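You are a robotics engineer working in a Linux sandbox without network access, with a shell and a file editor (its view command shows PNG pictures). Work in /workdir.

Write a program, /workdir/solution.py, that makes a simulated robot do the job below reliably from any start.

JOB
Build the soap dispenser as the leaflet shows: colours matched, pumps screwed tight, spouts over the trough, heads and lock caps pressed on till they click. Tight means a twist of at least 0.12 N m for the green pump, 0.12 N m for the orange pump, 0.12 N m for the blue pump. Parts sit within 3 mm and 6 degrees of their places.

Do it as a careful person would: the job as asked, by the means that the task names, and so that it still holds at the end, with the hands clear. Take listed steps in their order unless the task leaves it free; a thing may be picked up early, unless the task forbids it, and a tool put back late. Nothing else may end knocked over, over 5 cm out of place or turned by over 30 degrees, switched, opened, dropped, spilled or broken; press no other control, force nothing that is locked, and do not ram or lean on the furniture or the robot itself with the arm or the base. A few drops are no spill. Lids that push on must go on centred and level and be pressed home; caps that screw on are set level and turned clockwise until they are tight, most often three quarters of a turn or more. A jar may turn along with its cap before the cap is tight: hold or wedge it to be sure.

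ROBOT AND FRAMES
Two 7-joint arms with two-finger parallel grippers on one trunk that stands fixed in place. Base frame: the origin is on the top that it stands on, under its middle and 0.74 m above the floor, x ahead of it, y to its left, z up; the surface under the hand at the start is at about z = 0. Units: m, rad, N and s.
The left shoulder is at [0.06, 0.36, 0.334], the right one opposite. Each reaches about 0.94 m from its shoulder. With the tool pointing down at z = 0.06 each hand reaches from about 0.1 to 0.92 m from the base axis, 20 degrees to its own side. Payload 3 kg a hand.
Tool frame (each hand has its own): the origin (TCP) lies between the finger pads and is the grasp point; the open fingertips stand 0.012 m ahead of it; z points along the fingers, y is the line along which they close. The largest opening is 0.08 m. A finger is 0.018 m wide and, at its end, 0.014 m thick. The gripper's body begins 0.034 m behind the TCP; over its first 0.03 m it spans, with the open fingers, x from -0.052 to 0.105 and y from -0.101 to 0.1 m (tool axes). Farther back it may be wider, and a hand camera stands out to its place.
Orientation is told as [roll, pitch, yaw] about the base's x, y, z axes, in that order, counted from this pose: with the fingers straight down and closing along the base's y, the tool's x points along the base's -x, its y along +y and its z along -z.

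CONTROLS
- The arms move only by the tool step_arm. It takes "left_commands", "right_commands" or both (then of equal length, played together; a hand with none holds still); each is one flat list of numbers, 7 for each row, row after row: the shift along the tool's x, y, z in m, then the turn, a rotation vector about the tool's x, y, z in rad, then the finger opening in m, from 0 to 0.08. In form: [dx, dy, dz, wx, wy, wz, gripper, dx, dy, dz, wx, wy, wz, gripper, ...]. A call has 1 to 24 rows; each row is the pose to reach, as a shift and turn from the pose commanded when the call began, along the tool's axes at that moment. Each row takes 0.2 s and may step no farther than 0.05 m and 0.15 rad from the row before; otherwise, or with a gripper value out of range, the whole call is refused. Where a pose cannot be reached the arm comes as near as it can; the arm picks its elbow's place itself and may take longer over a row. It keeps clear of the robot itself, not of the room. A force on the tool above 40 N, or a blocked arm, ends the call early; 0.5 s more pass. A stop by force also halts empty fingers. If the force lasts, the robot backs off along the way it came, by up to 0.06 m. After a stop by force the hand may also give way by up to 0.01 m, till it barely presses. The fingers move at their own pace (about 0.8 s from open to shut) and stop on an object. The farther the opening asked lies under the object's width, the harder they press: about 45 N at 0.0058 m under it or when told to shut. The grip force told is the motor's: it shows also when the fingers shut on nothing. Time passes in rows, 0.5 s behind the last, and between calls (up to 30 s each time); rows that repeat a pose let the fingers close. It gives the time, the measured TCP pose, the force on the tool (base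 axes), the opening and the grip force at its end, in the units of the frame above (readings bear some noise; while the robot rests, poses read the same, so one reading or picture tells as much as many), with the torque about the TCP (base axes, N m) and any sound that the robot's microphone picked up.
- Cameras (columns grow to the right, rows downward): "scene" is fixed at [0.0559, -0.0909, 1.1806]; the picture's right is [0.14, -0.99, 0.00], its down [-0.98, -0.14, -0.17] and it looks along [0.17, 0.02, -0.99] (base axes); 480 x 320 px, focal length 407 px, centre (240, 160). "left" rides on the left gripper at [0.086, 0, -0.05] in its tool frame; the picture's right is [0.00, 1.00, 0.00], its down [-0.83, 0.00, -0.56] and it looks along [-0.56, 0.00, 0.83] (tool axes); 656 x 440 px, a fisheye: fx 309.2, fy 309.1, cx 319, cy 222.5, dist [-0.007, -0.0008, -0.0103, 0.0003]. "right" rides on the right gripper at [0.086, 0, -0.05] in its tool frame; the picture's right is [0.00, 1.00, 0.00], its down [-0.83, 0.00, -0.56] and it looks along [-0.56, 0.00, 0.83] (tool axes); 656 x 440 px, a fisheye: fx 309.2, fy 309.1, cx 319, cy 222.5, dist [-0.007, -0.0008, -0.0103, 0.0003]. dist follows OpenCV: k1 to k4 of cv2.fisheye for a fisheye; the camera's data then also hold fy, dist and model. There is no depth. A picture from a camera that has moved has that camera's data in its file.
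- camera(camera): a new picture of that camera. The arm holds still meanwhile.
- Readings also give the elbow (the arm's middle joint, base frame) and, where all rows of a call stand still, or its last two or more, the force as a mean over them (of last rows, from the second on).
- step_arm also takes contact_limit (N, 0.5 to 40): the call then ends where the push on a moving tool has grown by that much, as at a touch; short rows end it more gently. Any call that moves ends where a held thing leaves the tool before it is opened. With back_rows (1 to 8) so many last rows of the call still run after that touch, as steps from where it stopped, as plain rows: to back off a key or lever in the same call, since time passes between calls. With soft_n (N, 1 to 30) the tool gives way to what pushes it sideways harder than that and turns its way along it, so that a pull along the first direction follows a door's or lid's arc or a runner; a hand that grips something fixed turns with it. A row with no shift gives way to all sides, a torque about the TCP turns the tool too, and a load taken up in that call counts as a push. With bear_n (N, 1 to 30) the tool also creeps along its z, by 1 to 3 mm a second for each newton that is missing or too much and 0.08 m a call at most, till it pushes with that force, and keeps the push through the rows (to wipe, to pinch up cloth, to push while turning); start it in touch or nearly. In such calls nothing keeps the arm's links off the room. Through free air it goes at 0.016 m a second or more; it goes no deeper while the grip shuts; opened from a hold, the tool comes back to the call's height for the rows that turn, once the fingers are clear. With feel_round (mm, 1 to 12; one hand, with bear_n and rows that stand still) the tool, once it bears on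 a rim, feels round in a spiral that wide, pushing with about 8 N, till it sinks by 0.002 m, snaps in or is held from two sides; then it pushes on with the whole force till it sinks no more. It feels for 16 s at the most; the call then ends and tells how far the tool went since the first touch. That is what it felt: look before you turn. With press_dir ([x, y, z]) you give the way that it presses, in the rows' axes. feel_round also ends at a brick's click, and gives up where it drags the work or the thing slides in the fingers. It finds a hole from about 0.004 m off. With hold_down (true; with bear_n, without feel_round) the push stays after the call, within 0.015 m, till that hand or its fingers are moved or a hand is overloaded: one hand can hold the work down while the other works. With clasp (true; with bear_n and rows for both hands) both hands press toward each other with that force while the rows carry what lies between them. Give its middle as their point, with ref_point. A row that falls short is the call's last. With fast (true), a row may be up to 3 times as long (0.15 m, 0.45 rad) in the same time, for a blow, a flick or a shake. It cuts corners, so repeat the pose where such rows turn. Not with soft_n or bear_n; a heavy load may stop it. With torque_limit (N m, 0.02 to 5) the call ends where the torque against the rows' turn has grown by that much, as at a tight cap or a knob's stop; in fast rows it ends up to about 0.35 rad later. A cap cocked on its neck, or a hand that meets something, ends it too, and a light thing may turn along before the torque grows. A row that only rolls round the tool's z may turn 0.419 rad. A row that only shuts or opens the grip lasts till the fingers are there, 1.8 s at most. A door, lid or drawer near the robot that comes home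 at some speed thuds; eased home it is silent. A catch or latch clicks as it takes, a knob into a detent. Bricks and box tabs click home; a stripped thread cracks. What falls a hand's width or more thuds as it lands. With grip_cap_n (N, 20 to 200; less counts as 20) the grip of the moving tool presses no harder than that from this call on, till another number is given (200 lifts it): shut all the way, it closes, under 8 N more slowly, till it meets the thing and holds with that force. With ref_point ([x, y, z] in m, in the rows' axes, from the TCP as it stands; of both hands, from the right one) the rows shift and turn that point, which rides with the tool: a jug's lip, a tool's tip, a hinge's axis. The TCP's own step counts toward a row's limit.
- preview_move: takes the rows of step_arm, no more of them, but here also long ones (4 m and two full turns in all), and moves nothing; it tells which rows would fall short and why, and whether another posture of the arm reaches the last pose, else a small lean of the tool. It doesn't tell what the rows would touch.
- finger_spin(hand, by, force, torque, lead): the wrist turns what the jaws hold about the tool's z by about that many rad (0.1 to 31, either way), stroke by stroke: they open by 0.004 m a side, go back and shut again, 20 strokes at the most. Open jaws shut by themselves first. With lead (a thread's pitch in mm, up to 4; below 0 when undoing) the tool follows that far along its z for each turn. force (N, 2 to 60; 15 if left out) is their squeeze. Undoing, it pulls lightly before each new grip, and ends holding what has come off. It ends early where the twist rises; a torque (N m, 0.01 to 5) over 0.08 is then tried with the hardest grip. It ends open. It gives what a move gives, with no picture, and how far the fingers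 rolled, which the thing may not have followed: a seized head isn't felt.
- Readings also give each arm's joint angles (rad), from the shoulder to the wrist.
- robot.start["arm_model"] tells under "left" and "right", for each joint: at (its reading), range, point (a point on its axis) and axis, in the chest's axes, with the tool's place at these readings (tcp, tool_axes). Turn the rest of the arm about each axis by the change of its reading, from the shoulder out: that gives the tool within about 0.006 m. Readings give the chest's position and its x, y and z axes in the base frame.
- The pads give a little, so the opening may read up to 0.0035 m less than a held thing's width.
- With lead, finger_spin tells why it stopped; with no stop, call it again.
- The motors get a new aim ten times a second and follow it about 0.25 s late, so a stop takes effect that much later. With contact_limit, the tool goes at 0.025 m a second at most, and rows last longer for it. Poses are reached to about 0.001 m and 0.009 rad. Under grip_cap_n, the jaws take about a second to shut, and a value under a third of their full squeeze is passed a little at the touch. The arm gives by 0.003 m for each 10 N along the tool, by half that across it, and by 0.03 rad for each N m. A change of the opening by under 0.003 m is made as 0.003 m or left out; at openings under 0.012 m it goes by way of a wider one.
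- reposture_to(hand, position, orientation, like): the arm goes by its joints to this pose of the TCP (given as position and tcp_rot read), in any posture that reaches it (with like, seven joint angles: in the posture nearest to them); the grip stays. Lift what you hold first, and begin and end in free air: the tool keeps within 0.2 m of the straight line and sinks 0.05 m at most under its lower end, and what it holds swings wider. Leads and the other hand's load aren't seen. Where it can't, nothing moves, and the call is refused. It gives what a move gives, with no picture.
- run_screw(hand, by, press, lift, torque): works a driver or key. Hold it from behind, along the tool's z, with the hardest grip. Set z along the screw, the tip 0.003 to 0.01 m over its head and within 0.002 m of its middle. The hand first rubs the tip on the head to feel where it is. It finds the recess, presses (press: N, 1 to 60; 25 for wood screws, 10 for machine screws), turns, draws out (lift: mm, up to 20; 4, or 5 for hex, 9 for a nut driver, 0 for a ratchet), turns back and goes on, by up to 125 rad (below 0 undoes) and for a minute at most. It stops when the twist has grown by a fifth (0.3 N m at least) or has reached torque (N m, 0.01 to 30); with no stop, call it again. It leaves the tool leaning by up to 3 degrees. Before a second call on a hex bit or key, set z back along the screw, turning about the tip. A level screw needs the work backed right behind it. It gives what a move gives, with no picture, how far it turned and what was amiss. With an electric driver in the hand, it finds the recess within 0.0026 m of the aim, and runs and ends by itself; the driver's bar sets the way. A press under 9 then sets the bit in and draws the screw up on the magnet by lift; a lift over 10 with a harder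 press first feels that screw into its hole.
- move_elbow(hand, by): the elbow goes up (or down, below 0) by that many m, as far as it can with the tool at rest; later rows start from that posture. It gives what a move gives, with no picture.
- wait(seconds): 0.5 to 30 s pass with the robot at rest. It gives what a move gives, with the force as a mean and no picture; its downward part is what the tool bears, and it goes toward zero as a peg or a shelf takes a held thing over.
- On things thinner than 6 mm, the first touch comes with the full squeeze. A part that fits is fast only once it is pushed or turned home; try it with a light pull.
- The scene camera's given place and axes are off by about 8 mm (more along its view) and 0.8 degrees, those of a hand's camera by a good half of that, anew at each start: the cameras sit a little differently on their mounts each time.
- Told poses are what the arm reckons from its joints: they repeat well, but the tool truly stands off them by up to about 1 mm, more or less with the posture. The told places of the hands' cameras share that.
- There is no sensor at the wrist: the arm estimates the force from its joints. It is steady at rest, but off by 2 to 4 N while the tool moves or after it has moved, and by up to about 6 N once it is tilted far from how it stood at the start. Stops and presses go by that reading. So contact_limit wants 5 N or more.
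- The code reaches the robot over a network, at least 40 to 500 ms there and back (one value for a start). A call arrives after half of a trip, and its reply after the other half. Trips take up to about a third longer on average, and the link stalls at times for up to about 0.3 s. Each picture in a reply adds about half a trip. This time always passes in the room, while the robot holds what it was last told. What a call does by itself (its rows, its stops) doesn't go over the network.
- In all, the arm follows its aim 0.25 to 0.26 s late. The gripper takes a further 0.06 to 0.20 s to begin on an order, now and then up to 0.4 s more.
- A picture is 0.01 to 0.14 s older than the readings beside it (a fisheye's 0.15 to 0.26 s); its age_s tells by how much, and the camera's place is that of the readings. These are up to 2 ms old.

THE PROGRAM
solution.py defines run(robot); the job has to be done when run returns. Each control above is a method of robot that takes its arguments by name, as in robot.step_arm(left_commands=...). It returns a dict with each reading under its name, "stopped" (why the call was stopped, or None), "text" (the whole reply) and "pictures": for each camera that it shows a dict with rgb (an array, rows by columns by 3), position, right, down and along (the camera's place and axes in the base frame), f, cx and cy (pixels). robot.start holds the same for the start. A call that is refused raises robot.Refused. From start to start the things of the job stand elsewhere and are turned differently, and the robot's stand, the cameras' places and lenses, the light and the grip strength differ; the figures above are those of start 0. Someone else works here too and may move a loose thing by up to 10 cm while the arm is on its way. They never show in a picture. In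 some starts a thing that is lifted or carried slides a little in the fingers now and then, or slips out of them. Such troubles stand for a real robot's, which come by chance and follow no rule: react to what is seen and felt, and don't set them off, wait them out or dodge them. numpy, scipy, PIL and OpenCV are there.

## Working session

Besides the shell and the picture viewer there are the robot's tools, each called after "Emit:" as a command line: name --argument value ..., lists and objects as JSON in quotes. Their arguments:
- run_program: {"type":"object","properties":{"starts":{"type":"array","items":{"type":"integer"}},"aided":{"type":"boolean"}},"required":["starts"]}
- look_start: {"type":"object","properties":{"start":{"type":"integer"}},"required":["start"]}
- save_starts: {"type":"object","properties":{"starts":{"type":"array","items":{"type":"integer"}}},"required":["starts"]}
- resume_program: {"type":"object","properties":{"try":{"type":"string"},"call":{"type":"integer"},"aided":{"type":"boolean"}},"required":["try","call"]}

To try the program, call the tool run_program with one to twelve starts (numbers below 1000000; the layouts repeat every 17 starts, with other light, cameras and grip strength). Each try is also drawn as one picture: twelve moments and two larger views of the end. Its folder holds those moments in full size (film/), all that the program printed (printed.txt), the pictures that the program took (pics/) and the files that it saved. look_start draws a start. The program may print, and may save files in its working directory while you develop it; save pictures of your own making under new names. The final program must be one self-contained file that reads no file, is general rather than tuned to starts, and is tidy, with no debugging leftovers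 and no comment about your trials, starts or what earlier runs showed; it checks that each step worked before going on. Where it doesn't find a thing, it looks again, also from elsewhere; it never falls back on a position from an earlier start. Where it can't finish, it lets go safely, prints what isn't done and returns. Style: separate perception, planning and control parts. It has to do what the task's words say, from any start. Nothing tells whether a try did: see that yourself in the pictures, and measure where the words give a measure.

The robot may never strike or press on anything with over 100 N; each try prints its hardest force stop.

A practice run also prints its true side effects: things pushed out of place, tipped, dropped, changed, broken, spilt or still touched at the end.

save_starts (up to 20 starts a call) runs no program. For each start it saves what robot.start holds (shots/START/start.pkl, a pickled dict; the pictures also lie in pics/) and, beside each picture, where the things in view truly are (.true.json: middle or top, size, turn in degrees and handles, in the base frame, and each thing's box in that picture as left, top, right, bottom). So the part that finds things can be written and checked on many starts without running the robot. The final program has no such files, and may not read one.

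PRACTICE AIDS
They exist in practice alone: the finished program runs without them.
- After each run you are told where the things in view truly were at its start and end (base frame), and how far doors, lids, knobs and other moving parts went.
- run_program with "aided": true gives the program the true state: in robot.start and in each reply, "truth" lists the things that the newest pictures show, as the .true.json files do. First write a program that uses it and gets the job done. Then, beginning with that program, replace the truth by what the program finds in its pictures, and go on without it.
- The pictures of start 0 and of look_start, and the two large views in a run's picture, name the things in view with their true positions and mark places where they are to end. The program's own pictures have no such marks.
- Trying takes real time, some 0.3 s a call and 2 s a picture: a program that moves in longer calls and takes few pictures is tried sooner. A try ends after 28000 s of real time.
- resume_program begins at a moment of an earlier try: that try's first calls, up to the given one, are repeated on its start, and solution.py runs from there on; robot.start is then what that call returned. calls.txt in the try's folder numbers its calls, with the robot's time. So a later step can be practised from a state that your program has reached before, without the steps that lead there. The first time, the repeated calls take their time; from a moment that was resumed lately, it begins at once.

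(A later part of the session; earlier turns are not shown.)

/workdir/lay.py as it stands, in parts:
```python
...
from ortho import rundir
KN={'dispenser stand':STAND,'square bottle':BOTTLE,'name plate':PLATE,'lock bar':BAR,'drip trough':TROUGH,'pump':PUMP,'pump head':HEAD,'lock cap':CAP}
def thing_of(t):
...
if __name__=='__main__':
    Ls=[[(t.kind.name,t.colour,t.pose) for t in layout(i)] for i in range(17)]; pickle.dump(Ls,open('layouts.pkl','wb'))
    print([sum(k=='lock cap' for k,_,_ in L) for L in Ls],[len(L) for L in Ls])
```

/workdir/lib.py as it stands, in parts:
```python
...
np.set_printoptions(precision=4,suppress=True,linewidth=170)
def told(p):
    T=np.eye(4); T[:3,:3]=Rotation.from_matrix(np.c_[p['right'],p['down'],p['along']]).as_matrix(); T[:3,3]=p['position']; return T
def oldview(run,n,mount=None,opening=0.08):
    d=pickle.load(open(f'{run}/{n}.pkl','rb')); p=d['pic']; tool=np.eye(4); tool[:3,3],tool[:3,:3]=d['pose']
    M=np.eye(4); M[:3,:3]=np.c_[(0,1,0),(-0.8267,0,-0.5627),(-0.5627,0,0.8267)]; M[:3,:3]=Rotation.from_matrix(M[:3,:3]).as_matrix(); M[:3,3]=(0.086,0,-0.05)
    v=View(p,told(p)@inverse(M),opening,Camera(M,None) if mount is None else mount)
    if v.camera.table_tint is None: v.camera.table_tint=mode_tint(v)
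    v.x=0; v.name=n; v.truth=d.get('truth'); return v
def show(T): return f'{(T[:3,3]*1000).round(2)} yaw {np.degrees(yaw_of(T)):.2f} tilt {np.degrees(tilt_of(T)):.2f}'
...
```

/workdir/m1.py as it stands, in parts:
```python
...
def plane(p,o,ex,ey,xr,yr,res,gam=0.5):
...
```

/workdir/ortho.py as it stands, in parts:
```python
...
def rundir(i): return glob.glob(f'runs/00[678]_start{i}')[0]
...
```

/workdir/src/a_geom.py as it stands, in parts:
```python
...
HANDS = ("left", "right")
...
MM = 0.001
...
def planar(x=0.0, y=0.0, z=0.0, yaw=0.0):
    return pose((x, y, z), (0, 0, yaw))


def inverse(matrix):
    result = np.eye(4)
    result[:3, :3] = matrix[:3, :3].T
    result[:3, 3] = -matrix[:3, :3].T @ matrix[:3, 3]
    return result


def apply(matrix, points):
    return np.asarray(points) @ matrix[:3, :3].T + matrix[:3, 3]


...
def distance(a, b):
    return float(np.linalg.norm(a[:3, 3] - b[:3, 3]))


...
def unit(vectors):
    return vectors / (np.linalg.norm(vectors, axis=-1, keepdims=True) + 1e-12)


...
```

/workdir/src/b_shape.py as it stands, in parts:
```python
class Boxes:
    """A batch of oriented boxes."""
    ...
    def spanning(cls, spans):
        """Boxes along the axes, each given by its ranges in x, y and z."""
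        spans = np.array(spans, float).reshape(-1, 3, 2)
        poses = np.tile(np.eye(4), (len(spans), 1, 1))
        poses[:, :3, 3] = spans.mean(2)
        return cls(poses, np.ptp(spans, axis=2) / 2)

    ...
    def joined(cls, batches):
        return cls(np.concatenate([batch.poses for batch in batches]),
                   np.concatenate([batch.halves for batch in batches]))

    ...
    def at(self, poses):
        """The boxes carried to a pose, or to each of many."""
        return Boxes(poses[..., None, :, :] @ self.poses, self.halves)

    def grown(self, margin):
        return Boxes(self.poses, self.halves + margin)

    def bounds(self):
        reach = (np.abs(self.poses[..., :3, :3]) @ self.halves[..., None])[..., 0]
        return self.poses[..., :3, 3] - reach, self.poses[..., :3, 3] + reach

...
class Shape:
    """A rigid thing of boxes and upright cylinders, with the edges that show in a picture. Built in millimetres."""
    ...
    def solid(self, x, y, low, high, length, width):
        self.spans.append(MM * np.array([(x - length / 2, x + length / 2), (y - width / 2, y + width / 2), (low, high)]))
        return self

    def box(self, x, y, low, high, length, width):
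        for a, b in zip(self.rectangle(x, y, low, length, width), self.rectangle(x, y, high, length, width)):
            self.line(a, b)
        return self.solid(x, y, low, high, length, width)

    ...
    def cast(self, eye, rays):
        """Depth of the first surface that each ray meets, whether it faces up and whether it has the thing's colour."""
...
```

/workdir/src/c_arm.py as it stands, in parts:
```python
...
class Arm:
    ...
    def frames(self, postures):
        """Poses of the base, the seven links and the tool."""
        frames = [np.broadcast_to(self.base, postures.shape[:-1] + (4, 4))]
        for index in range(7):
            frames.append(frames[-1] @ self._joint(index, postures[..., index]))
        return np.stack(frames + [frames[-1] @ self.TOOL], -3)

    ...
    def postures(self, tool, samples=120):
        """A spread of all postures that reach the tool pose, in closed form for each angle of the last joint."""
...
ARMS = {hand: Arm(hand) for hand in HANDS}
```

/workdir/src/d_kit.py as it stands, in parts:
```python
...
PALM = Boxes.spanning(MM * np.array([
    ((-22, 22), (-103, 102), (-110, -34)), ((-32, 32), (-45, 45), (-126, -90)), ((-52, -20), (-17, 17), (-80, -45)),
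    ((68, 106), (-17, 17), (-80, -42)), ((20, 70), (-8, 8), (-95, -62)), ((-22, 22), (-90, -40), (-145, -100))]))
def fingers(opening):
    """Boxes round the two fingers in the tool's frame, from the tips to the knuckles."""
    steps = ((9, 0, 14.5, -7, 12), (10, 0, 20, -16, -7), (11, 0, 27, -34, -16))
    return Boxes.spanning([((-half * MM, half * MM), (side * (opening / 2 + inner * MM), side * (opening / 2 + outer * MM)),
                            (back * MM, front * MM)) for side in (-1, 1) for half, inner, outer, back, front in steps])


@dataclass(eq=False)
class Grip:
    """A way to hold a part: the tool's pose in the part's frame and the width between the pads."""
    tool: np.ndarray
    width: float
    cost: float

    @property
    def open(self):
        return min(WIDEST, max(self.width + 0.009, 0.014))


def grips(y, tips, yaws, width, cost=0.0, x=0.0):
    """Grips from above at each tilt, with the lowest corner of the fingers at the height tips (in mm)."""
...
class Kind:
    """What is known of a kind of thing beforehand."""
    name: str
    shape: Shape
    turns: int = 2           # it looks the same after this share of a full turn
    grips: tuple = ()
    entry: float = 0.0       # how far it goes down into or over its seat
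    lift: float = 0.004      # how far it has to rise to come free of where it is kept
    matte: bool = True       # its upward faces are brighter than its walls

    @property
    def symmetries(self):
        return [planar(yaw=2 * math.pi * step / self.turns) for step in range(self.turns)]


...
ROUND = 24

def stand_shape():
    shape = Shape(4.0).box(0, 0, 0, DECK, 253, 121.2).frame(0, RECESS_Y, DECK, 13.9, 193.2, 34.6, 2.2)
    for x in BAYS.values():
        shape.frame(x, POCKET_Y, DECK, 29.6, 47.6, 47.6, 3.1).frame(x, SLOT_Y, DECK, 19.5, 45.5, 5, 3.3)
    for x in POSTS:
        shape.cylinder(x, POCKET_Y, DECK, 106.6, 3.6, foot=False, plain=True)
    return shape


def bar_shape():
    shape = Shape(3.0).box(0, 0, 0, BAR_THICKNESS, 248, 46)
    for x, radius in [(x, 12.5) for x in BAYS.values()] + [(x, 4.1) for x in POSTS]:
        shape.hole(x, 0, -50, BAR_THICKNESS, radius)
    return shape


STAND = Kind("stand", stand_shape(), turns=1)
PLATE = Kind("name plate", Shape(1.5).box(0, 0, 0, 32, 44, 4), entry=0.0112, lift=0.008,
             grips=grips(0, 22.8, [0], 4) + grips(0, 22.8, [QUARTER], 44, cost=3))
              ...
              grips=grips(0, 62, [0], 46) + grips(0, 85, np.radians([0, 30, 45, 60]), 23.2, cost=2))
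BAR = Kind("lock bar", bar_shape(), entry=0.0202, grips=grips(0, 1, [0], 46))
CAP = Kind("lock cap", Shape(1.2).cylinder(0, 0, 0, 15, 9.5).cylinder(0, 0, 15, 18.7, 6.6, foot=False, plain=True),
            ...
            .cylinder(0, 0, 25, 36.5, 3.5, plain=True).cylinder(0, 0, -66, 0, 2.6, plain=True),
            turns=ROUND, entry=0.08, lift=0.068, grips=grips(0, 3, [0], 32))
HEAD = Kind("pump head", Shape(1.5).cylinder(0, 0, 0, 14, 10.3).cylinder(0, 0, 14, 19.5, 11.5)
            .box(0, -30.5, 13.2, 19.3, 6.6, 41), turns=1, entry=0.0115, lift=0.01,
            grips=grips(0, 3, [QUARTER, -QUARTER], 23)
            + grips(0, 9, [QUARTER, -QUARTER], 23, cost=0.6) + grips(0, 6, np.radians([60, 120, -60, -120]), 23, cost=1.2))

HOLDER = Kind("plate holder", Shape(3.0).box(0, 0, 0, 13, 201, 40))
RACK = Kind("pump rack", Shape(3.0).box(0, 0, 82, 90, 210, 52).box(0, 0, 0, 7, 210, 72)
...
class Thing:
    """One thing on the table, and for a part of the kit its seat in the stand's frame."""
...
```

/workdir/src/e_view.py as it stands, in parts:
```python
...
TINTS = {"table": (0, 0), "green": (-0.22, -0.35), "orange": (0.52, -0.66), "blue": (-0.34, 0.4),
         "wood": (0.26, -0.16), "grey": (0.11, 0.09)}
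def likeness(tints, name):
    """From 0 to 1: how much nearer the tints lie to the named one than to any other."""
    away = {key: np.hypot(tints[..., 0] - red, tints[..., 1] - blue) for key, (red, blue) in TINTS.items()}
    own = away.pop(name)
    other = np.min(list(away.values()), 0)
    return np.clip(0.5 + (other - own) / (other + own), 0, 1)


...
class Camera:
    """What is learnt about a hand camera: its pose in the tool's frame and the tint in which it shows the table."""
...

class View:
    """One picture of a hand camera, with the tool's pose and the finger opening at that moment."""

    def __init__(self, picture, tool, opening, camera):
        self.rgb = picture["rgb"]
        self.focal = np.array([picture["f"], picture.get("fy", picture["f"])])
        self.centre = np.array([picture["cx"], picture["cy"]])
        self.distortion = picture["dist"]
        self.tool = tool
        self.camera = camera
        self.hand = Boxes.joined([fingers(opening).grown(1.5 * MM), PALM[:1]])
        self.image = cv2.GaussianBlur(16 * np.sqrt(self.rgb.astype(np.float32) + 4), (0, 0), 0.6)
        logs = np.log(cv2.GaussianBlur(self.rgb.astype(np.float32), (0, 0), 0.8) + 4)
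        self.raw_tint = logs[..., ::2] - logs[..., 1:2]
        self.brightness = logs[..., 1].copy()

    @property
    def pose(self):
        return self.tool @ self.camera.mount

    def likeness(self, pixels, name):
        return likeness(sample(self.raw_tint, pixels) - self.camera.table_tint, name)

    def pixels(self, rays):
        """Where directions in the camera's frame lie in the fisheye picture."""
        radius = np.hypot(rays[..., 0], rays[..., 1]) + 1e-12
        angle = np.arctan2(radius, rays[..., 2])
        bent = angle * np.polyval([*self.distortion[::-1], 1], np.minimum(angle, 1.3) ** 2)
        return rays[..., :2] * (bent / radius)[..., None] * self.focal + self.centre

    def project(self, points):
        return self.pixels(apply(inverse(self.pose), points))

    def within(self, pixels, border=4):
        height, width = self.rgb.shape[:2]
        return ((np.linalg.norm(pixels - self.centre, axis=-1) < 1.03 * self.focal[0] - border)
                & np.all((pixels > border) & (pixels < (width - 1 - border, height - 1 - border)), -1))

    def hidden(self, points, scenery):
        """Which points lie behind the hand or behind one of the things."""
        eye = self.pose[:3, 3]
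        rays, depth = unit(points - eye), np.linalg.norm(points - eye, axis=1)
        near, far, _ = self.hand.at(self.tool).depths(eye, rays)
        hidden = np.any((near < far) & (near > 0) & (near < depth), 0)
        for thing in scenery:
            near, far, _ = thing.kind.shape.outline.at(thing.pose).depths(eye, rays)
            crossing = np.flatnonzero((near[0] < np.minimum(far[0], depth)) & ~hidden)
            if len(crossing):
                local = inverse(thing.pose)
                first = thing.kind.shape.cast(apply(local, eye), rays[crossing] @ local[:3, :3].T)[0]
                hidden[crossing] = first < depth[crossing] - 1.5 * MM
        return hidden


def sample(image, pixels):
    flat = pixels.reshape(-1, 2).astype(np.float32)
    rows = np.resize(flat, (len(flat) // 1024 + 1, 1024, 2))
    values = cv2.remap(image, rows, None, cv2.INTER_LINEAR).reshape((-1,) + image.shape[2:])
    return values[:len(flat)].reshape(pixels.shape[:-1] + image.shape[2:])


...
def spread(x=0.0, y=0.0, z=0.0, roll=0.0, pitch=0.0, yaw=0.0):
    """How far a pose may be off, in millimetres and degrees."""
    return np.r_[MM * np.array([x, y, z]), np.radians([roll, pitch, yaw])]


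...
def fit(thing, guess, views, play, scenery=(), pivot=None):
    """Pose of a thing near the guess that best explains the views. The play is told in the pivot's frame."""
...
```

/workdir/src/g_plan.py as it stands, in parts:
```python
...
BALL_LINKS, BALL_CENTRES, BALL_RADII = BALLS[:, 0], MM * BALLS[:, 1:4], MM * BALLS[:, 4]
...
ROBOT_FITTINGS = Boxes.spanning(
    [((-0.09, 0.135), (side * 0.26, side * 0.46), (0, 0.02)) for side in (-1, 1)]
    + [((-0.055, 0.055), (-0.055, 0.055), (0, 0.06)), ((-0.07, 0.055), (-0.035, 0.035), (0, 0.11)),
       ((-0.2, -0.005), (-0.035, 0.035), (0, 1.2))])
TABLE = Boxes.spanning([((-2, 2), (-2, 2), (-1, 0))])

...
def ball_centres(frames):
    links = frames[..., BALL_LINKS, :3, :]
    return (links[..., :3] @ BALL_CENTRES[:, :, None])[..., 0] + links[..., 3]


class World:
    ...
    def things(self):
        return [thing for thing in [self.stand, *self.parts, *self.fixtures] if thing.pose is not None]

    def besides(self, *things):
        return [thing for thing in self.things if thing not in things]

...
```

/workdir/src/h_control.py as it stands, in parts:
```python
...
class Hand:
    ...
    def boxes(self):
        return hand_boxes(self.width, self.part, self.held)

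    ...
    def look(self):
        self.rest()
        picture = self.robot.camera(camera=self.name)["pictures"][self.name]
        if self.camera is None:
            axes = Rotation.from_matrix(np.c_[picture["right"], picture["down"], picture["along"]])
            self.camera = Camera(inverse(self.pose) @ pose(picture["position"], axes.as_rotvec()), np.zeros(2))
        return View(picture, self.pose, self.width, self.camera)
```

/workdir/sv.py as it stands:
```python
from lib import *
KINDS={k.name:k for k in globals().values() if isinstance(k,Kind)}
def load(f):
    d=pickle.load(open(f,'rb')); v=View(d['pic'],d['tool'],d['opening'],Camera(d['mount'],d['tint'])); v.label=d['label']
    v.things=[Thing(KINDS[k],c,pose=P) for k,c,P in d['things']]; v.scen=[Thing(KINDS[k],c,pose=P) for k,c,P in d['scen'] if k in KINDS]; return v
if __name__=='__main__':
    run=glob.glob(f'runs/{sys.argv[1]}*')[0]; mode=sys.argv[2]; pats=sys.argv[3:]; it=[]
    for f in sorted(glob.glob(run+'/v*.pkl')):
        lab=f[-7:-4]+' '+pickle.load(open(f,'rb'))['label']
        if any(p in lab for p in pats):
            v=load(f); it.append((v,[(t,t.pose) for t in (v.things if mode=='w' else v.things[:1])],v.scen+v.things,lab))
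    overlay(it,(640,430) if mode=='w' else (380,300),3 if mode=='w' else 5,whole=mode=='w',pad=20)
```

View /workdir/pics/a.png

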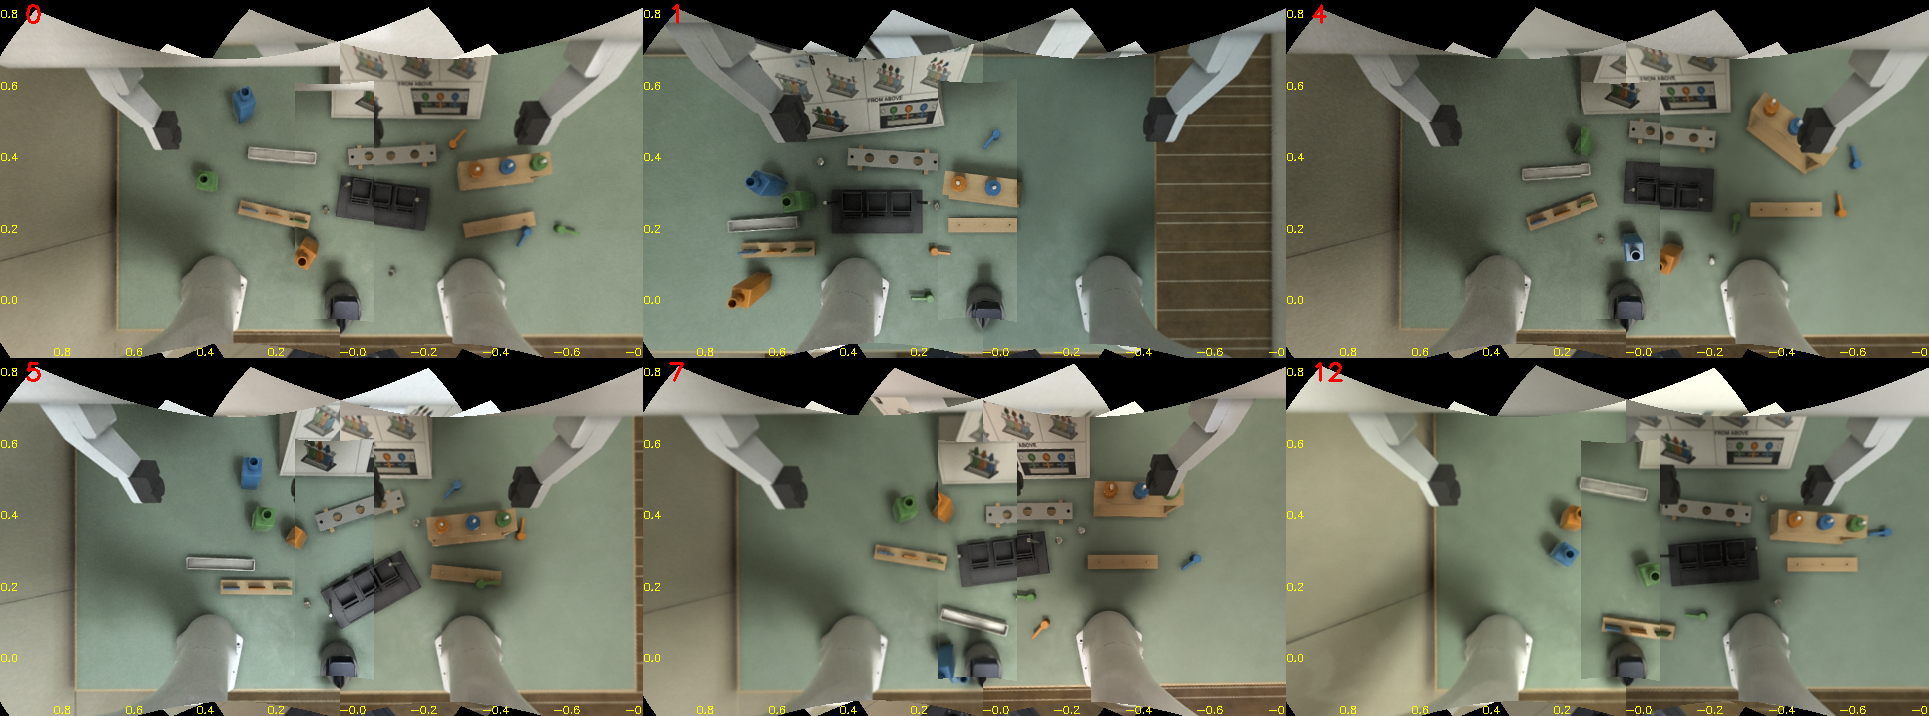

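```bash
cd /workdir && python - <<'E'
import json,glob,pickle
from ortho import rundir
for i in range(17):
    L={}
    for f in glob.glob(f'{rundir(i)}/*.pkl'):
        for t in pickle.load(open(f,'rb')).get('truth') or []: L[t['name']]=t
    for f in glob.glob(f'shots/{i}/pics/*.true.json'):
        for t in json.load(open(f))['things']: L[t['name']]=t
    s=pickle.load(open(f'shots/{i}/start.pkl','rb'))
    print(i,[(round(t['centre'][2]*1000),t['tilt']) for n,t in L.items() if 'head' in n],[(n,t['tilt']) for n,t in L.items() if 'head' not in n and t['tilt']],[ (n,t['centre'],t['size'],t['yaw']) for n,t in L.items() if not any(k in n for k in('head','pump','bottle','plate','lock','trough','stand'))],s['left_position'],s['right_position'])
for n in('left0','left1','left2','right0','right1','right2'):
    p=pickle.load(open(f'{rundir(3)}/{n}.pkl','rb'))['pic']; print(n,p['position'],p['along'])
E
```

```text
0 [(10, 0), (10, 0), (9, 22)] [] [] [0.6776, 0.1223, 0.285] [0.4433, -0.4408, 0.3239]
1 [(10, 0), (10, 0), (10, 0)] [] [] [0.3471, 0.4805, 0.3143] [0.4804, 0.0644, 0.3843]
2 [(10, 0), (10, 0), (10, 0)] [] [] [0.5272, 0.2617, 0.3424] [0.5754, -0.2059, 0.3165]
3 [(10, 0), (10, 0), (10, 0)] [] [] [0.4828, -0.0469, 0.3846] [0.3196, -0.4242, 0.3272]
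4 [(10, 0), (10, 0), (10, 0)] [] [] [0.4801, -0.0712, 0.3626] [0.4181, -0.4921, 0.3836]
5 [(18, 0), (10, 0), (10, 0)] [] [] [0.4824, 0.0531, 0.3688] [0.4646, -0.4851, 0.3091]
6 [(10, 0), (10, 0), (10, 0)] [] [] [0.4505, 0.4986, 0.3252] [0.5582, 0.0412, 0.3598]
7 [(10, 0), (10, 0), (10, 0)] [] [] [0.4806, 0.0633, 0.3731] [0.5459, -0.4304, 0.3487]
8 [(10, 0), (10, 0), (10, 0)] [] [] [0.5999, -0.0005, 0.3852] [0.4106, -0.554, 0.3227]
9 [(10, 0), (10, 0), (10, 0)] [] [] [0.4614, 0.4886, 0.3862] [0.557, 0.0559, 0.3461]
10 [(10, 0), (10, 0), (10, 0)] [] [] [0.4834, -0.0414, 0.3897] [0.4559, -0.4933, 0.298]
11 [(10, 0), (8, 24), (10, 0)] [] [] [0.4819, 0.0551, 0.3916] [0.5228, -0.2934, 0.3358]
12 [(10, 0), (10, 0), (10, 0)] [] [] [0.558, -0.0462, 0.3261] [0.4154, -0.4805, 0.3876]
13 [(10, 0), (10, 0), (10, 0)] [] [] [0.4768, 0.4732, 0.3439] [0.632, -0.0141, 0.2903]
14 [(10, 0), (10, 0), (10, 0)] [] [] [0.4469, 0.3699, 0.3396] [0.4853, 0.0019, 0.3769]
15 [(10, 0), (10, 0), (10, 0)] [] [] [0.5542, 0.0792, 0.2884] [0.4349, -0.3775, 0.3364]
16 [(10, 0), (10, 0), (10, 0)] [] [] [0.4149, 0.4684, 0.3566] [0.5343, 0.0579, 0.3328]
left0 [0.2965 0.2996 0.4691] [-0.0046  0.0013 -1.    ]
left1 [0.3026 0.2567 0.4604] [-0.045   0.3452 -0.9374]
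left2 [0.2967 0.0297 0.3893] [-2.0e-04  2.8e-03 -1.0e+00]
right0 [ 0.2989 -0.2998  0.4703] [-0.0049 -0.0016 -1.    ]
right1 [ 0.3035 -0.2572  0.4615] [-0.0451 -0.342  -0.9386]
right2 [ 0.2972 -0.0301  0.3894] [-0.0039  0.0016 -1.    ]
```

```bash
cd /workdir && cat > t8.py <<'E'
from lib import *
from ortho import rundir
def classes(v):
    t=v.raw_tint-v.camera.table_tint
    L={k:likeness(t,k) for k in TINTS}
    b=np.median(v.brightness[L['table']>0.9])
    dark=np.clip((b-v.brightness-0.3)/0.4,0,1)
    return L,dark
ims=[]
for i in map(int,sys.argv[1:]):
    v=oldview(rundir(i),'right2'); L,d=classes(v)
    col={'table':(0,0,0),'green':(0,255,0),'orange':(255,100,0),'blue':(0,80,255),'wood':(200,200,0),'grey':(255,255,255)}
    im=sum(L[k][...,None]*np.array(c) for k,c in col.items()); im=im*(1-d[...,None]*np.array([0.2,0.9,0.2])*L['grey'][...,None])
    ims.append(np.vstack([v.rgb,np.clip(im,0,255).astype(np.uint8)]))
cv2.imwrite('pics/a.png',np.hstack(ims)[...,::-1])
E
python t8.py 5 12 3
```

```text
(no output)
```

View /workdir/pics/a.png

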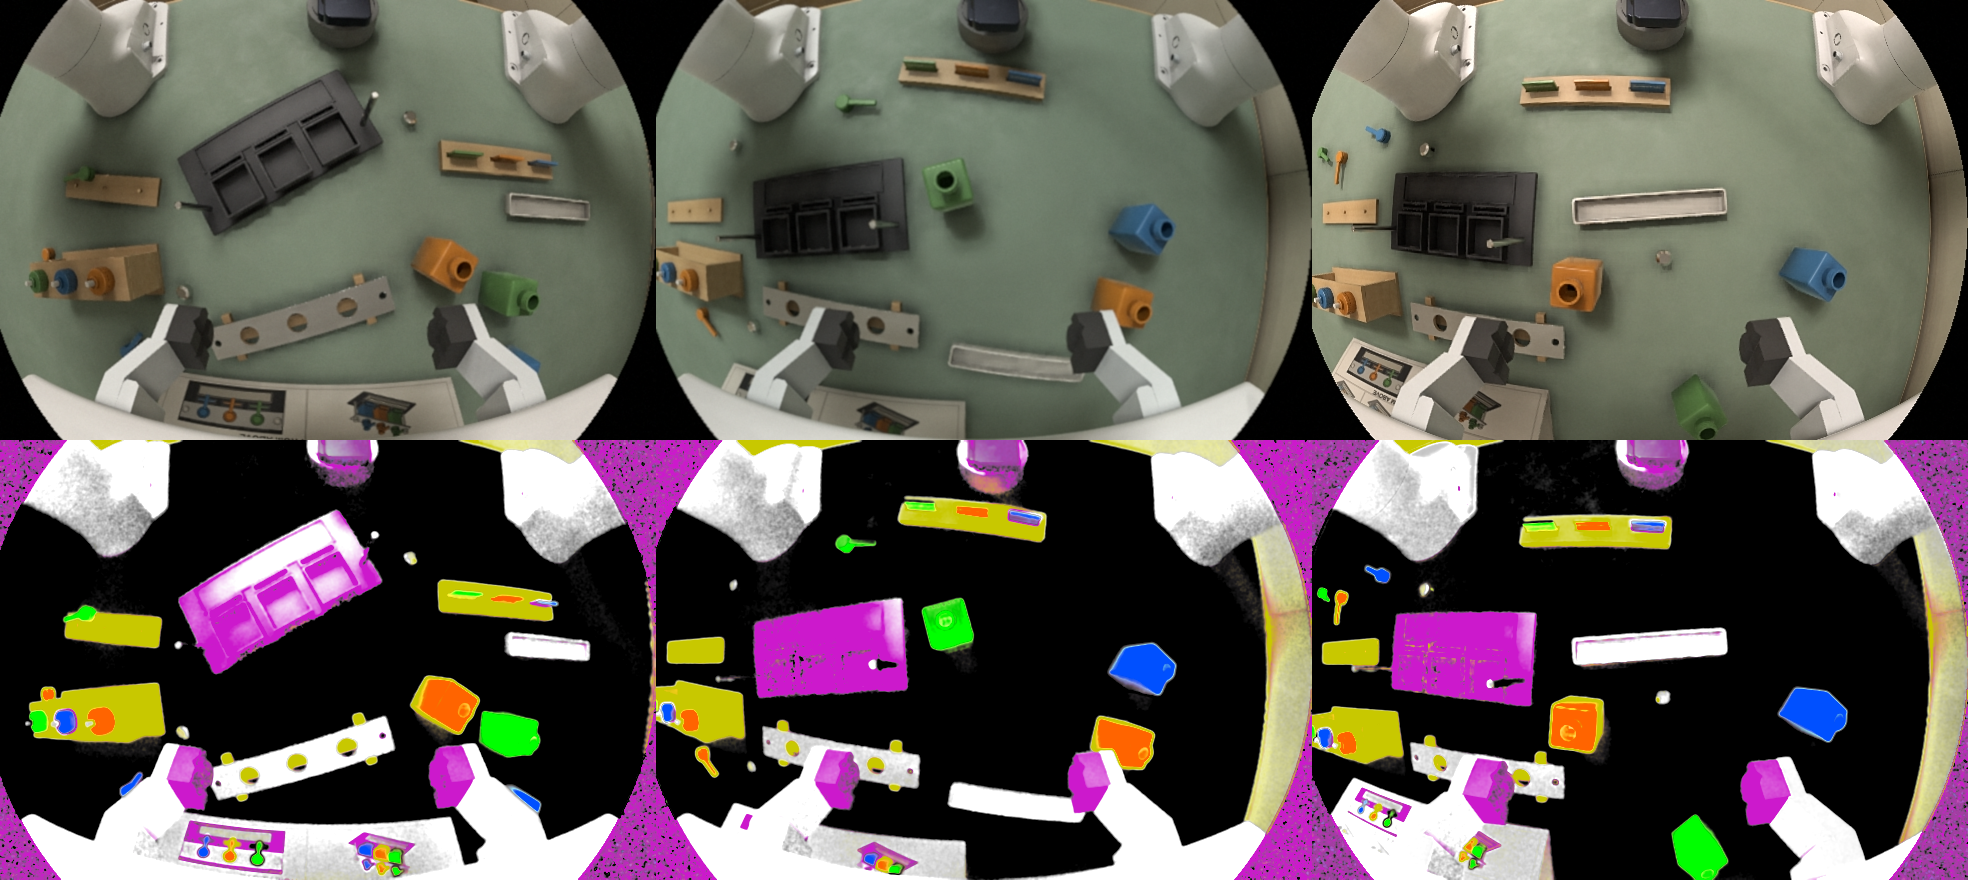

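```bash
cd /workdir && python - <<'E'
s=open('src/d_kit.py').read()
s=s.replace('''    matte: bool = True       # its upward faces are brighter than its walls
''','''    matte: bool = True       # its upward faces are brighter than its walls
    tint: str = "grey"       # of a thing without a colour of its own
    rests: tuple = (np.eye(4),)   # ways in which it may rest, over a point of the table
''')
s=s.replace('''PLATE = Kind("name plate", Shape(1.5).box(0, 0, 0, 32, 44, 4), entry=0.0112, lift=0.008,''','''PLATE = Kind("name plate", Shape(1.5).box(0, 0, 0, 32, 44, 4), entry=0.0112, lift=0.008, rests=(resting(6), resting(0)),''')
s=s.replace('''BAR = Kind("lock bar", bar_shape(), entry=0.0202,''','''BAR = Kind("lock bar", bar_shape(), entry=0.0202, rests=(resting(12), resting(0)),''')
s=s.replace('''turns=ROUND, entry=0.08, lift=0.068,''','''turns=ROUND, entry=0.08, lift=0.068, rests=(resting(90),),''')
s=s.replace('''turns=1, entry=0.0115, lift=0.01,''','''turns=1, entry=0.0115, lift=0.01,
            rests=(resting(0), resting(8), resting(7.5, 22)),''')
s=s.replace('''def stand_shape():''','''def resting(height, roll=0):
    return pose((0, 0, height * MM), (math.radians(roll), 0, 0))


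def stand_shape():''')
a=s.index('HOLDER = Kind'); b=s.index('@dataclass(eq=False)\nclass Thing')
s=s[:a]+'''HOLDER = Kind("plate holder", Shape(3.0).box(0, 0, 0, 13, 201, 40), tint="wood")
RACK = Kind("pump rack", Shape(3.0).box(0, 0, 82, 90, 210, 52).box(0, 0, 0, 7, 210, 72)
            .solid(-101, 0, 7, 82, 8, 52).solid(101, 0, 7, 82, 8, 52), tint="wood")
CRADLE = Kind("bar rest", Shape().solid(0, 0, 0, 6, 200, 30).solid(-93, 0, 0, 12, 14, 72).solid(93, 0, 0, 12, 14, 72))
BOARD = Kind("head board", Shape(3.0).box(0, 0, 0, 8, 200, 40).solid(-70, 0, 8, 16, 6, 6).solid(0, 0, 8, 16, 6, 6)
             .solid(70, 0, 8, 16, 6, 6), tint="wood")
LEAFLET = Kind("leaflet", Shape(8.0).box(0, 155, -2, 0, 430, 310).solid(0, 160, -100, -8, 420, 290), turns=1, matte=False,
               rests=(resting(0, 59),))


'''+s[b:]
open('src/d_kit.py','w').write(s)

s=open('src/e_view.py').read()
a=s.index('class View:'); b=s.index('def sample(')
s=s[:a]+'''class View:
    """One picture of a hand camera, with the tool's pose, the finger opening and the arms' places at that moment."""

    def __init__(self, picture, tool, opening, camera, balls):
        self.size = np.array(picture["rgb"].shape[1::-1])
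        self.focal = np.array([picture["f"], picture.get("fy", picture["f"])])
        self.centre = np.array([picture["cx"], picture["cy"]])
        self.distortion = picture["dist"]
        self.tool, self.camera, self.balls = tool, camera, balls
        self.hand = Boxes.joined([fingers(opening).grown(1.5 * MM), PALM[:1]])
        rgb = picture["rgb"].astype(np.float32) + 4
        self.image = cv2.GaussianBlur(16 * np.sqrt(rgb), (0, 0), 0.6)
        logs = np.log(cv2.GaussianBlur(rgb, (0, 0), 0.8))
        self.raw_tint = logs[..., ::2] - logs[..., 1:2]

    @property
    def pose(self):
        return self.tool @ self.camera.mount

    def likeness(self, pixels, name):
        return likeness(sample(self.raw_tint, pixels) - self.camera.table_tint, name)

    def pixels(self, rays):
        """Where directions in the camera's frame lie in the fisheye picture."""
        radius = np.hypot(rays[..., 0], rays[..., 1]) + 1e-12
        angle = np.arctan2(radius, rays[..., 2])
        bent = angle * np.polyval([*self.distortion[::-1], 1], np.minimum(angle, 1.3) ** 2)
        return rays[..., :2] * (bent / radius)[..., None] * self.focal + self.centre

    def project(self, points):
        return self.pixels(apply(inverse(self.pose), points))

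    def within(self, pixels, border=4):
        return ((np.linalg.norm(pixels - self.centre, axis=-1) < 1.03 * self.focal[0] - border)
                & np.all((pixels > border) & (pixels < self.size - 1 - border), -1))

    def hidden(self, points, scenery=()):
        """Which points lie behind the robot or behind one of the things."""
        eye = self.pose[:3, 3]
        rays, depth = unit(points - eye), np.linalg.norm(points - eye, axis=1)
        near, far, _ = self.hand.at(self.tool).depths(eye, rays)
        hidden = np.any((near < far) & (near > 0) & (near < depth), 0)
        centres, radii = self.balls[:, :3] - eye, self.balls[:, 3]
        along = rays @ centres.T
        hidden |= np.any((along > radii) & (along < depth[:, None]) & (np.sum(centres ** 2, 1) - along ** 2 < radii ** 2), 1)
        for thing in scenery:
            near, far, _ = thing.kind.shape.outline.at(thing.pose).depths(eye, rays)
            crossing = np.flatnonzero((near[0] < np.minimum(far[0], depth)) & ~hidden)
            if len(crossing):
                local = inverse(thing.pose)
                first = thing.kind.shape.cast(apply(local, eye), rays[crossing] @ local[:3, :3].T)[0]
                hidden[crossing] = first < depth[crossing] - 1.5 * MM
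        return hidden

    @functools.cached_property
    def clear(self):
        """Mask of the pixels that show the room and not the robot or the rim of the lens."""
        pixels = 4.0 * np.stack(np.meshgrid(*map(np.arange, self.size // 4)), -1) + 1.5
        bent = (pixels - self.centre) / self.focal
        angle = np.linalg.norm(bent, axis=-1, keepdims=True)
        rays = np.concatenate([unit(bent) * np.sin(angle), np.cos(angle)], -1)
        clear = self.within(pixels) & ~self.hidden(apply(self.pose, 3 * rays.reshape(-1, 3))).reshape(pixels.shape[:2])
        return cv2.resize(ndimage.binary_erosion(clear).astype(np.float32), tuple(self.size))

    @functools.cached_property
    def classes(self):
        """Each clear pixel's likeness to each of the tints, from 0 to 255."""
        tints = self.raw_tint - self.camera.table_tint
        return np.stack([255 * self.clear * likeness(tints, name) for name in TINTS], -1).astype(np.uint8)


'''+s[b:]
s=s.replace('''    values = cv2.remap(image, rows, None, cv2.INTER_LINEAR).reshape''','''    values = cv2.remap(image, rows, None, cv2.INTER_LINEAR).reshape''')
open('src/e_view.py','w').write(s)

s=open('src/g_plan.py').read()
s=s.replace('''    def besides(self''','''    @property
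    def balls(self):
        """Centres and radii of the balls that cover both arms."""
        return np.vstack([np.c_[ball_centres(ARMS[hand].frames(self.postures[hand])), BALL_RADII] for hand in HANDS])

    def besides(self''')
open('src/g_plan.py','w').write(s)
s=open('src/h_control.py').read()
s=s.replace("return View(picture, self.pose, self.width, self.camera)","return View(picture, self.pose, self.width, self.camera, self.world.balls)")
open('src/h_control.py','w').write(s)
s=open('lib.py').read()
s=s.replace("Camera(M,None) if mount is None else mount)","Camera(M,None) if mount is None else mount,BASEBALLS); v.rgb=p['rgb']")
s=s.replace("def told(p)","BASEBALLS=np.array([(0.06,y,z,0.08) for y in(-.36,.36) for z in(0.05,0.14,0.22,0.3)])\ndef told(p)")
open('lib.py','w').write(s)
s=open('sv.py').read()
s=s.replace("Camera(d['mount'],d['tint']))","Camera(d['mount'],d['tint']),d.get('balls',BASEBALLS)); v.rgb=d['pic']['rgb']")
open('sv.py','w').write(s)
E
cat > src/f_find.py <<'E'
# ======================================================================================
# Perception: finding things on the table
# ======================================================================================

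def table_tint(views):
    """The commonest tint that the views show on the table in front of the robot."""
    points = np.stack(np.meshgrid(np.arange(0.1, 0.6, 0.004), np.arange(-0.45, 0.45, 0.004), [0.0]), -1).reshape(-1, 3)
    tints = np.vstack([sample(view.raw_tint, pixels)[sample(view.clear, pixels) > 0.99]
                       for view in views for pixels in [view.project(points)]])
    tint = np.median(tints, 0)
    for radius in (0.1, 0.06, 0.04, 0.03, 0.03):
        tint = tints[np.linalg.norm(tints - tint, axis=1) < radius].mean(0)
    return tint


def top_heights(kind, place, cells):
    """Height of a thing's top over each of the table's points; minus infinity beside the thing."""
    eye, local = np.r_[place[:2, 3], 50], inverse(place)
    rays = unit(np.c_[cells.reshape(-1, 2), np.zeros(cells.size // 2)] - eye)
    depths = kind.shape.cast(apply(local, eye), rays @ local[:3, :3].T)[0]
    return (eye[2] + depths * rays[:, 2]).reshape(cells.shape[:-1])


class Survey:
    """What several views show of a part of the table, laid on level planes and seen from above."""

    CELL = 2.5 * MM

    def __init__(self, views, low=(-0.15, -0.95), high=(0.85, 1.05)):
        self.views = views
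        self.cells = np.stack(np.meshgrid(*(np.arange(a, b, self.CELL) for a, b in zip(low, high)), indexing="ij"), -1)
        self.layers = {}

    def layer(self, height):
        """For each tint, the share of the views that show it at each point of the plane. Near views count more."""
        height = round(height / (3 * MM)) * 3 * MM
        if height not in self.layers:
            points = np.dstack([self.cells, np.full(self.cells.shape[:2], height)]).astype(np.float32)
            shown, weights = 0, 1e-3
            for view in self.views:
                rays = apply(inverse(view.pose).astype(np.float32), points)
                pixels, weight = view.pixels(rays).astype(np.float32), np.sum(rays ** 2, -1, keepdims=True) ** -1.5
                shown += weight * cv2.remap(view.classes, pixels, None, cv2.INTER_LINEAR)
                weights += weight * cv2.remap(view.clear, pixels, None, cv2.INTER_LINEAR)[..., None]
            self.layers[height] = dict(zip(TINTS, np.moveaxis(shown / (255 * weights), -1, 0).astype(np.float16)))
        return self.layers[height]

    def walls(self):
        """The walls ahead and on the left, which stand where the table ends."""
        table = self.layer(0)["table"] > 0.3
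        xs, ys = self.cells[:, 0, 0], self.cells[0, :, 1]
        ends = []
        for places, shares in ((xs, table[:, abs(ys) < 0.5].mean(1)), (ys, table[(xs > 0.1) & (xs < 0.7)].mean(0))):
            beyond = places[(places > 0.48) & (shares < 0.08)]
            ends.append(beyond.min(initial=places[-1]))
        return Boxes.spanning([((ends[0], 2), (-2, 2), (0, 2)), ((-2, 2), (ends[1], 2), (0, 2))])

    def matches(self, thing, rest, known, count=2):
        """The poses at which the footprint of the thing, resting so, best matches its tint; each with its score."""
        kind = thing.kind
        low, high = kind.shape.outline.at(rest).bounds()
        reach = math.hypot(*np.maximum(-low[0], high[0])[:2])
        half = math.ceil(reach / self.CELL) + 6
        steps = self.CELL * np.arange(-3 * half, 3 * half + 1) / 3
        tops = top_heights(kind, rest, np.stack(np.meshgrid(steps, steps, indexing="ij"), -1))
        level = max(0.0, np.percentile(tops[tops > 0], 10) - 4 * MM)
        away = ndimage.distance_transform_edt(tops < level) * self.CELL / 3
        inside, around = away == 0, (away > 2 * MM) & (away < 11 * MM)
        template = cv2.blur(9 * (inside / inside.sum() - around / around.sum()), (3, 3))

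        layer = self.layer(level)
        evidence = np.maximum(layer[thing.colour or kind.tint] - layer["table"], 0).astype(np.float32)
        for low, high in zip(*known.bounds()):
            pass
        evidence[self.covered(known, level)] = 0
        period = 2 * math.pi / kind.turns
        turns = 1 if kind.turns == ROUND else math.ceil(period * reach / max(3 * MM, reach / 30))
        best, yaws = np.full(evidence.shape, -1.0, np.float32), np.zeros(evidence.shape)
        for yaw in np.arange(turns) * period / turns:
            turn = cv2.getRotationMatrix2D((3 * half, 3 * half), math.degrees(yaw), 1)
            scores = cv2.filter2D(evidence, -1, cv2.warpAffine(template, turn, template.shape)[::3, ::3],
                                  borderType=cv2.BORDER_CONSTANT)
            yaws[scores > best] = yaw
            best = np.maximum(best, scores)
        peaks = np.argwhere((best == ndimage.maximum_filter(best, 9)) & (best > 0.08))
        peaks = sorted(map(tuple, peaks), key=lambda peak: -best[peak])[:count]
        return [(float(best[peak]), planar(*self.cells[peak], 0, yaws[peak]) @ rest) for peak in peaks]

    def covered(self, boxes, height):
        """Mask of the points over or in the boxes that reach up to about that height."""
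        mask = np.zeros(self.cells.shape[:2], np.uint8)
        for place, half in zip(boxes.poses, boxes.halves):
            corners = apply(place, np.array(list(itertools.product((-1, 1), repeat=3))) * half)
            if corners[:, 2].max() > height:
                outline = cv2.convexHull(np.round((corners[:, :2] - self.cells[0, 0]) / self.CELL).astype(np.int32))
                cv2.fillConvexPoly(mask, outline[..., ::-1].copy(), 1)
        return mask > 0

    def nearest(self, place, count=4):
        """The views that show a place best."""
        def merit(view):
            return sample(view.clear, view.project(place[None, :3, 3]))[0] / distance(view.pose, place)

        return sorted(self.views, key=merit)[-count:]

    def find(self, thing, scenery, play, rests=None):
        """The likeliest pose of the thing and the belief in it, from 0 to 1."""
        known = Boxes.joined([ROBOT_FEET] + [other.kind.shape.outline.at(other.pose) for other in scenery])
        matches = [match for rest in rests or thing.kind.rests for match in self.matches(thing, rest, known)]
        best = 0.0, None
        for score, place in sorted(matches, key=lambda match: -match[0]):
            if score > best[0]:
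                found = fit(thing, place, self.nearest(place), play, scenery, planar(*place[:3, 3]))
                if score * found.support > best[0]:
                    best = score * found.support, found.pose
        return best
E
sed -i '/for low, high in zip(\*known.bounds()):/,+1d' src/f_find.py
python - <<'E'
s=open('/workdir/src/g_plan.py').read()
s=s.replace("TABLE = Boxes","ROBOT_FEET = Boxes.joined([ROBOT_FITTINGS, Boxes.spanning([((-0.03, 0.13), (side * 0.285, side * 0.435), (0, 0.4)) for side in (-1, 1)])])\nTABLE = Boxes")
open('/workdir/src/g_plan.py','w').write(s)
E
cat > t9.py <<'E'
from lib import *
from ortho import rundir
Ls=pickle.load(open('layouts.pkl','rb'))
for i in map(int,sys.argv[1:]):
    V=[]
    for h in HANDS:
        cam=None
        for k in range(3):
            v=oldview(rundir(i),f'{h}{k}',cam); cam=v.camera; V.append(v)
        cam.table_tint=table_tint(V[-3:])
    t=time.time(); S=Survey(V); W=S.walls().bounds()[0]
    b,P=S.find(Thing(LEAFLET),[],spread(8,8,4,1,2,1.5)); lf=Thing(LEAFLET,pose=P)
    b2,Q=S.find(Thing(STAND),[lf],spread(5,5,3,0,0,1.5)); T=[p for k,c,p in Ls[i] if k=='dispenser stand' or k=='stand'][0]
    print(i,'walls',W[0,0].round(3),W[1,1].round(3),'leaflet',round(b,2),show(P),'stand',round(b2,2),show(inverse(T)@Q),round(time.time()-t,1))
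E
python t9.py 0 1 2 3 4 5 6 7 8 9 10 11 12 13 14 15 16
```

```text
0 walls 0.718 0.63 leaflet 0.2 [ 445.01 -164.57   -2.51] yaw -90.85 tilt 58.92 stand 0.34 [ 3.18 -4.88 -0.24] yaw -179.75 tilt 0.00 8.8
1 walls 0.71 1.047 leaflet 0.25 [437.48 303.08  -3.89] yaw -91.51 tilt 60.13 stand 0.35 [ 4.01 -6.75 -6.82] yaw 179.92 tilt 0.00 8.5
2 walls 0.71 0.725 leaflet 0.18 [498.97 -48.45   6.69] yaw -80.55 tilt 62.00 stand 0.63 [-3.01 -1.01  4.94] yaw 0.10 tilt 0.00 8.8
3 walls 0.718 1.047 leaflet 0.19 [ 474.5  -340.45    2.95] yaw -84.22 tilt 63.22 stand 0.59 [-0.23  1.63  2.34] yaw -0.23 tilt 0.00 8.2
4 walls 0.72 0.637 leaflet 0.21 [ 456.36 -101.88    0.45] yaw -94.22 tilt 59.85 stand 0.3 [ 1.95 -3.11  3.47] yaw -179.72 tilt 0.00 7.9
5 walls 0.705 0.75 leaflet 0.14 [453.19 -33.92  -2.51] yaw -86.87 tilt 58.89 stand 0.6 [-2.93 -3.6  -3.44] yaw 0.29 tilt 0.00 8.3
6 walls 0.715 1.047 leaflet 0.2 [510.5  379.09  -8.34] yaw -94.86 tilt 58.89 stand 0.39 [ 3.72 -3.59 -3.09] yaw 0.40 tilt 0.00 7.8Traceback (most recent call last):
  File "/workdir/t9.py", line 13, in <module>
    b2,Q=S.find(Thing(STAND),[lf],spread(5,5,3,0,0,1.5)); T=[p for k,c,p in Ls[i] if k=='dispenser stand' or k=='stand'][0]
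         ~~~~~~^^^^^^^^^^^^^^^^^^^^^^^^^^^^^^^^^^^^^^^^^
  File "/workdir/src/f_find.py", line 106, in find
    known = Boxes.joined([ROBOT_FEET] + [other.kind.shape.outline.at(other.pose) for other in scenery])
                                         ~~~~~~~~~~~~~~~~~~~~~~~~~~~^^^^^^^^^^^^
  File "/workdir/src/b_shape.py", line 26, in at
    return Boxes(poses[..., None, :, :] @ self.poses, self.halves)
                 ~~~~~^^^^^^^^^^^^^^^^^
TypeError: 'NoneType' object is not subscriptable
```

```bash
cd /workdir && cat > t10.py <<'E'
from lib import *
from ortho import rundir
COL={'table':(0,70,0),'green':(0,255,0),'orange':(255,100,0),'blue':(0,80,255),'wood':(200,200,0),'grey':(255,255,255)}
def mapim(S,h):
    L=S.layer(h); return np.clip(sum(L[k][...,None].astype('f')*np.array(c) for k,c in COL.items()),0,255).astype(np.uint8)[::-1,::-1]
if __name__=='__main__':
  ims=[]
  for i in map(int,sys.argv[1:]):
    V=[]
    for h in HANDS:
        cam=None
        for k in range(3):
            v=oldview(rundir(i),f'{h}{k}',cam); cam=v.camera; V.append(v)
        cam.table_tint=table_tint(V[-3:])
    S=Survey(V); ims.append(np.hstack([mapim(S,0),mapim(S,0.024)]))
  cv2.imwrite('pics/a.png',np.vstack(ims)[...,::-1])
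E
python t10.py 0 3 7
```

```text
(no output)
```

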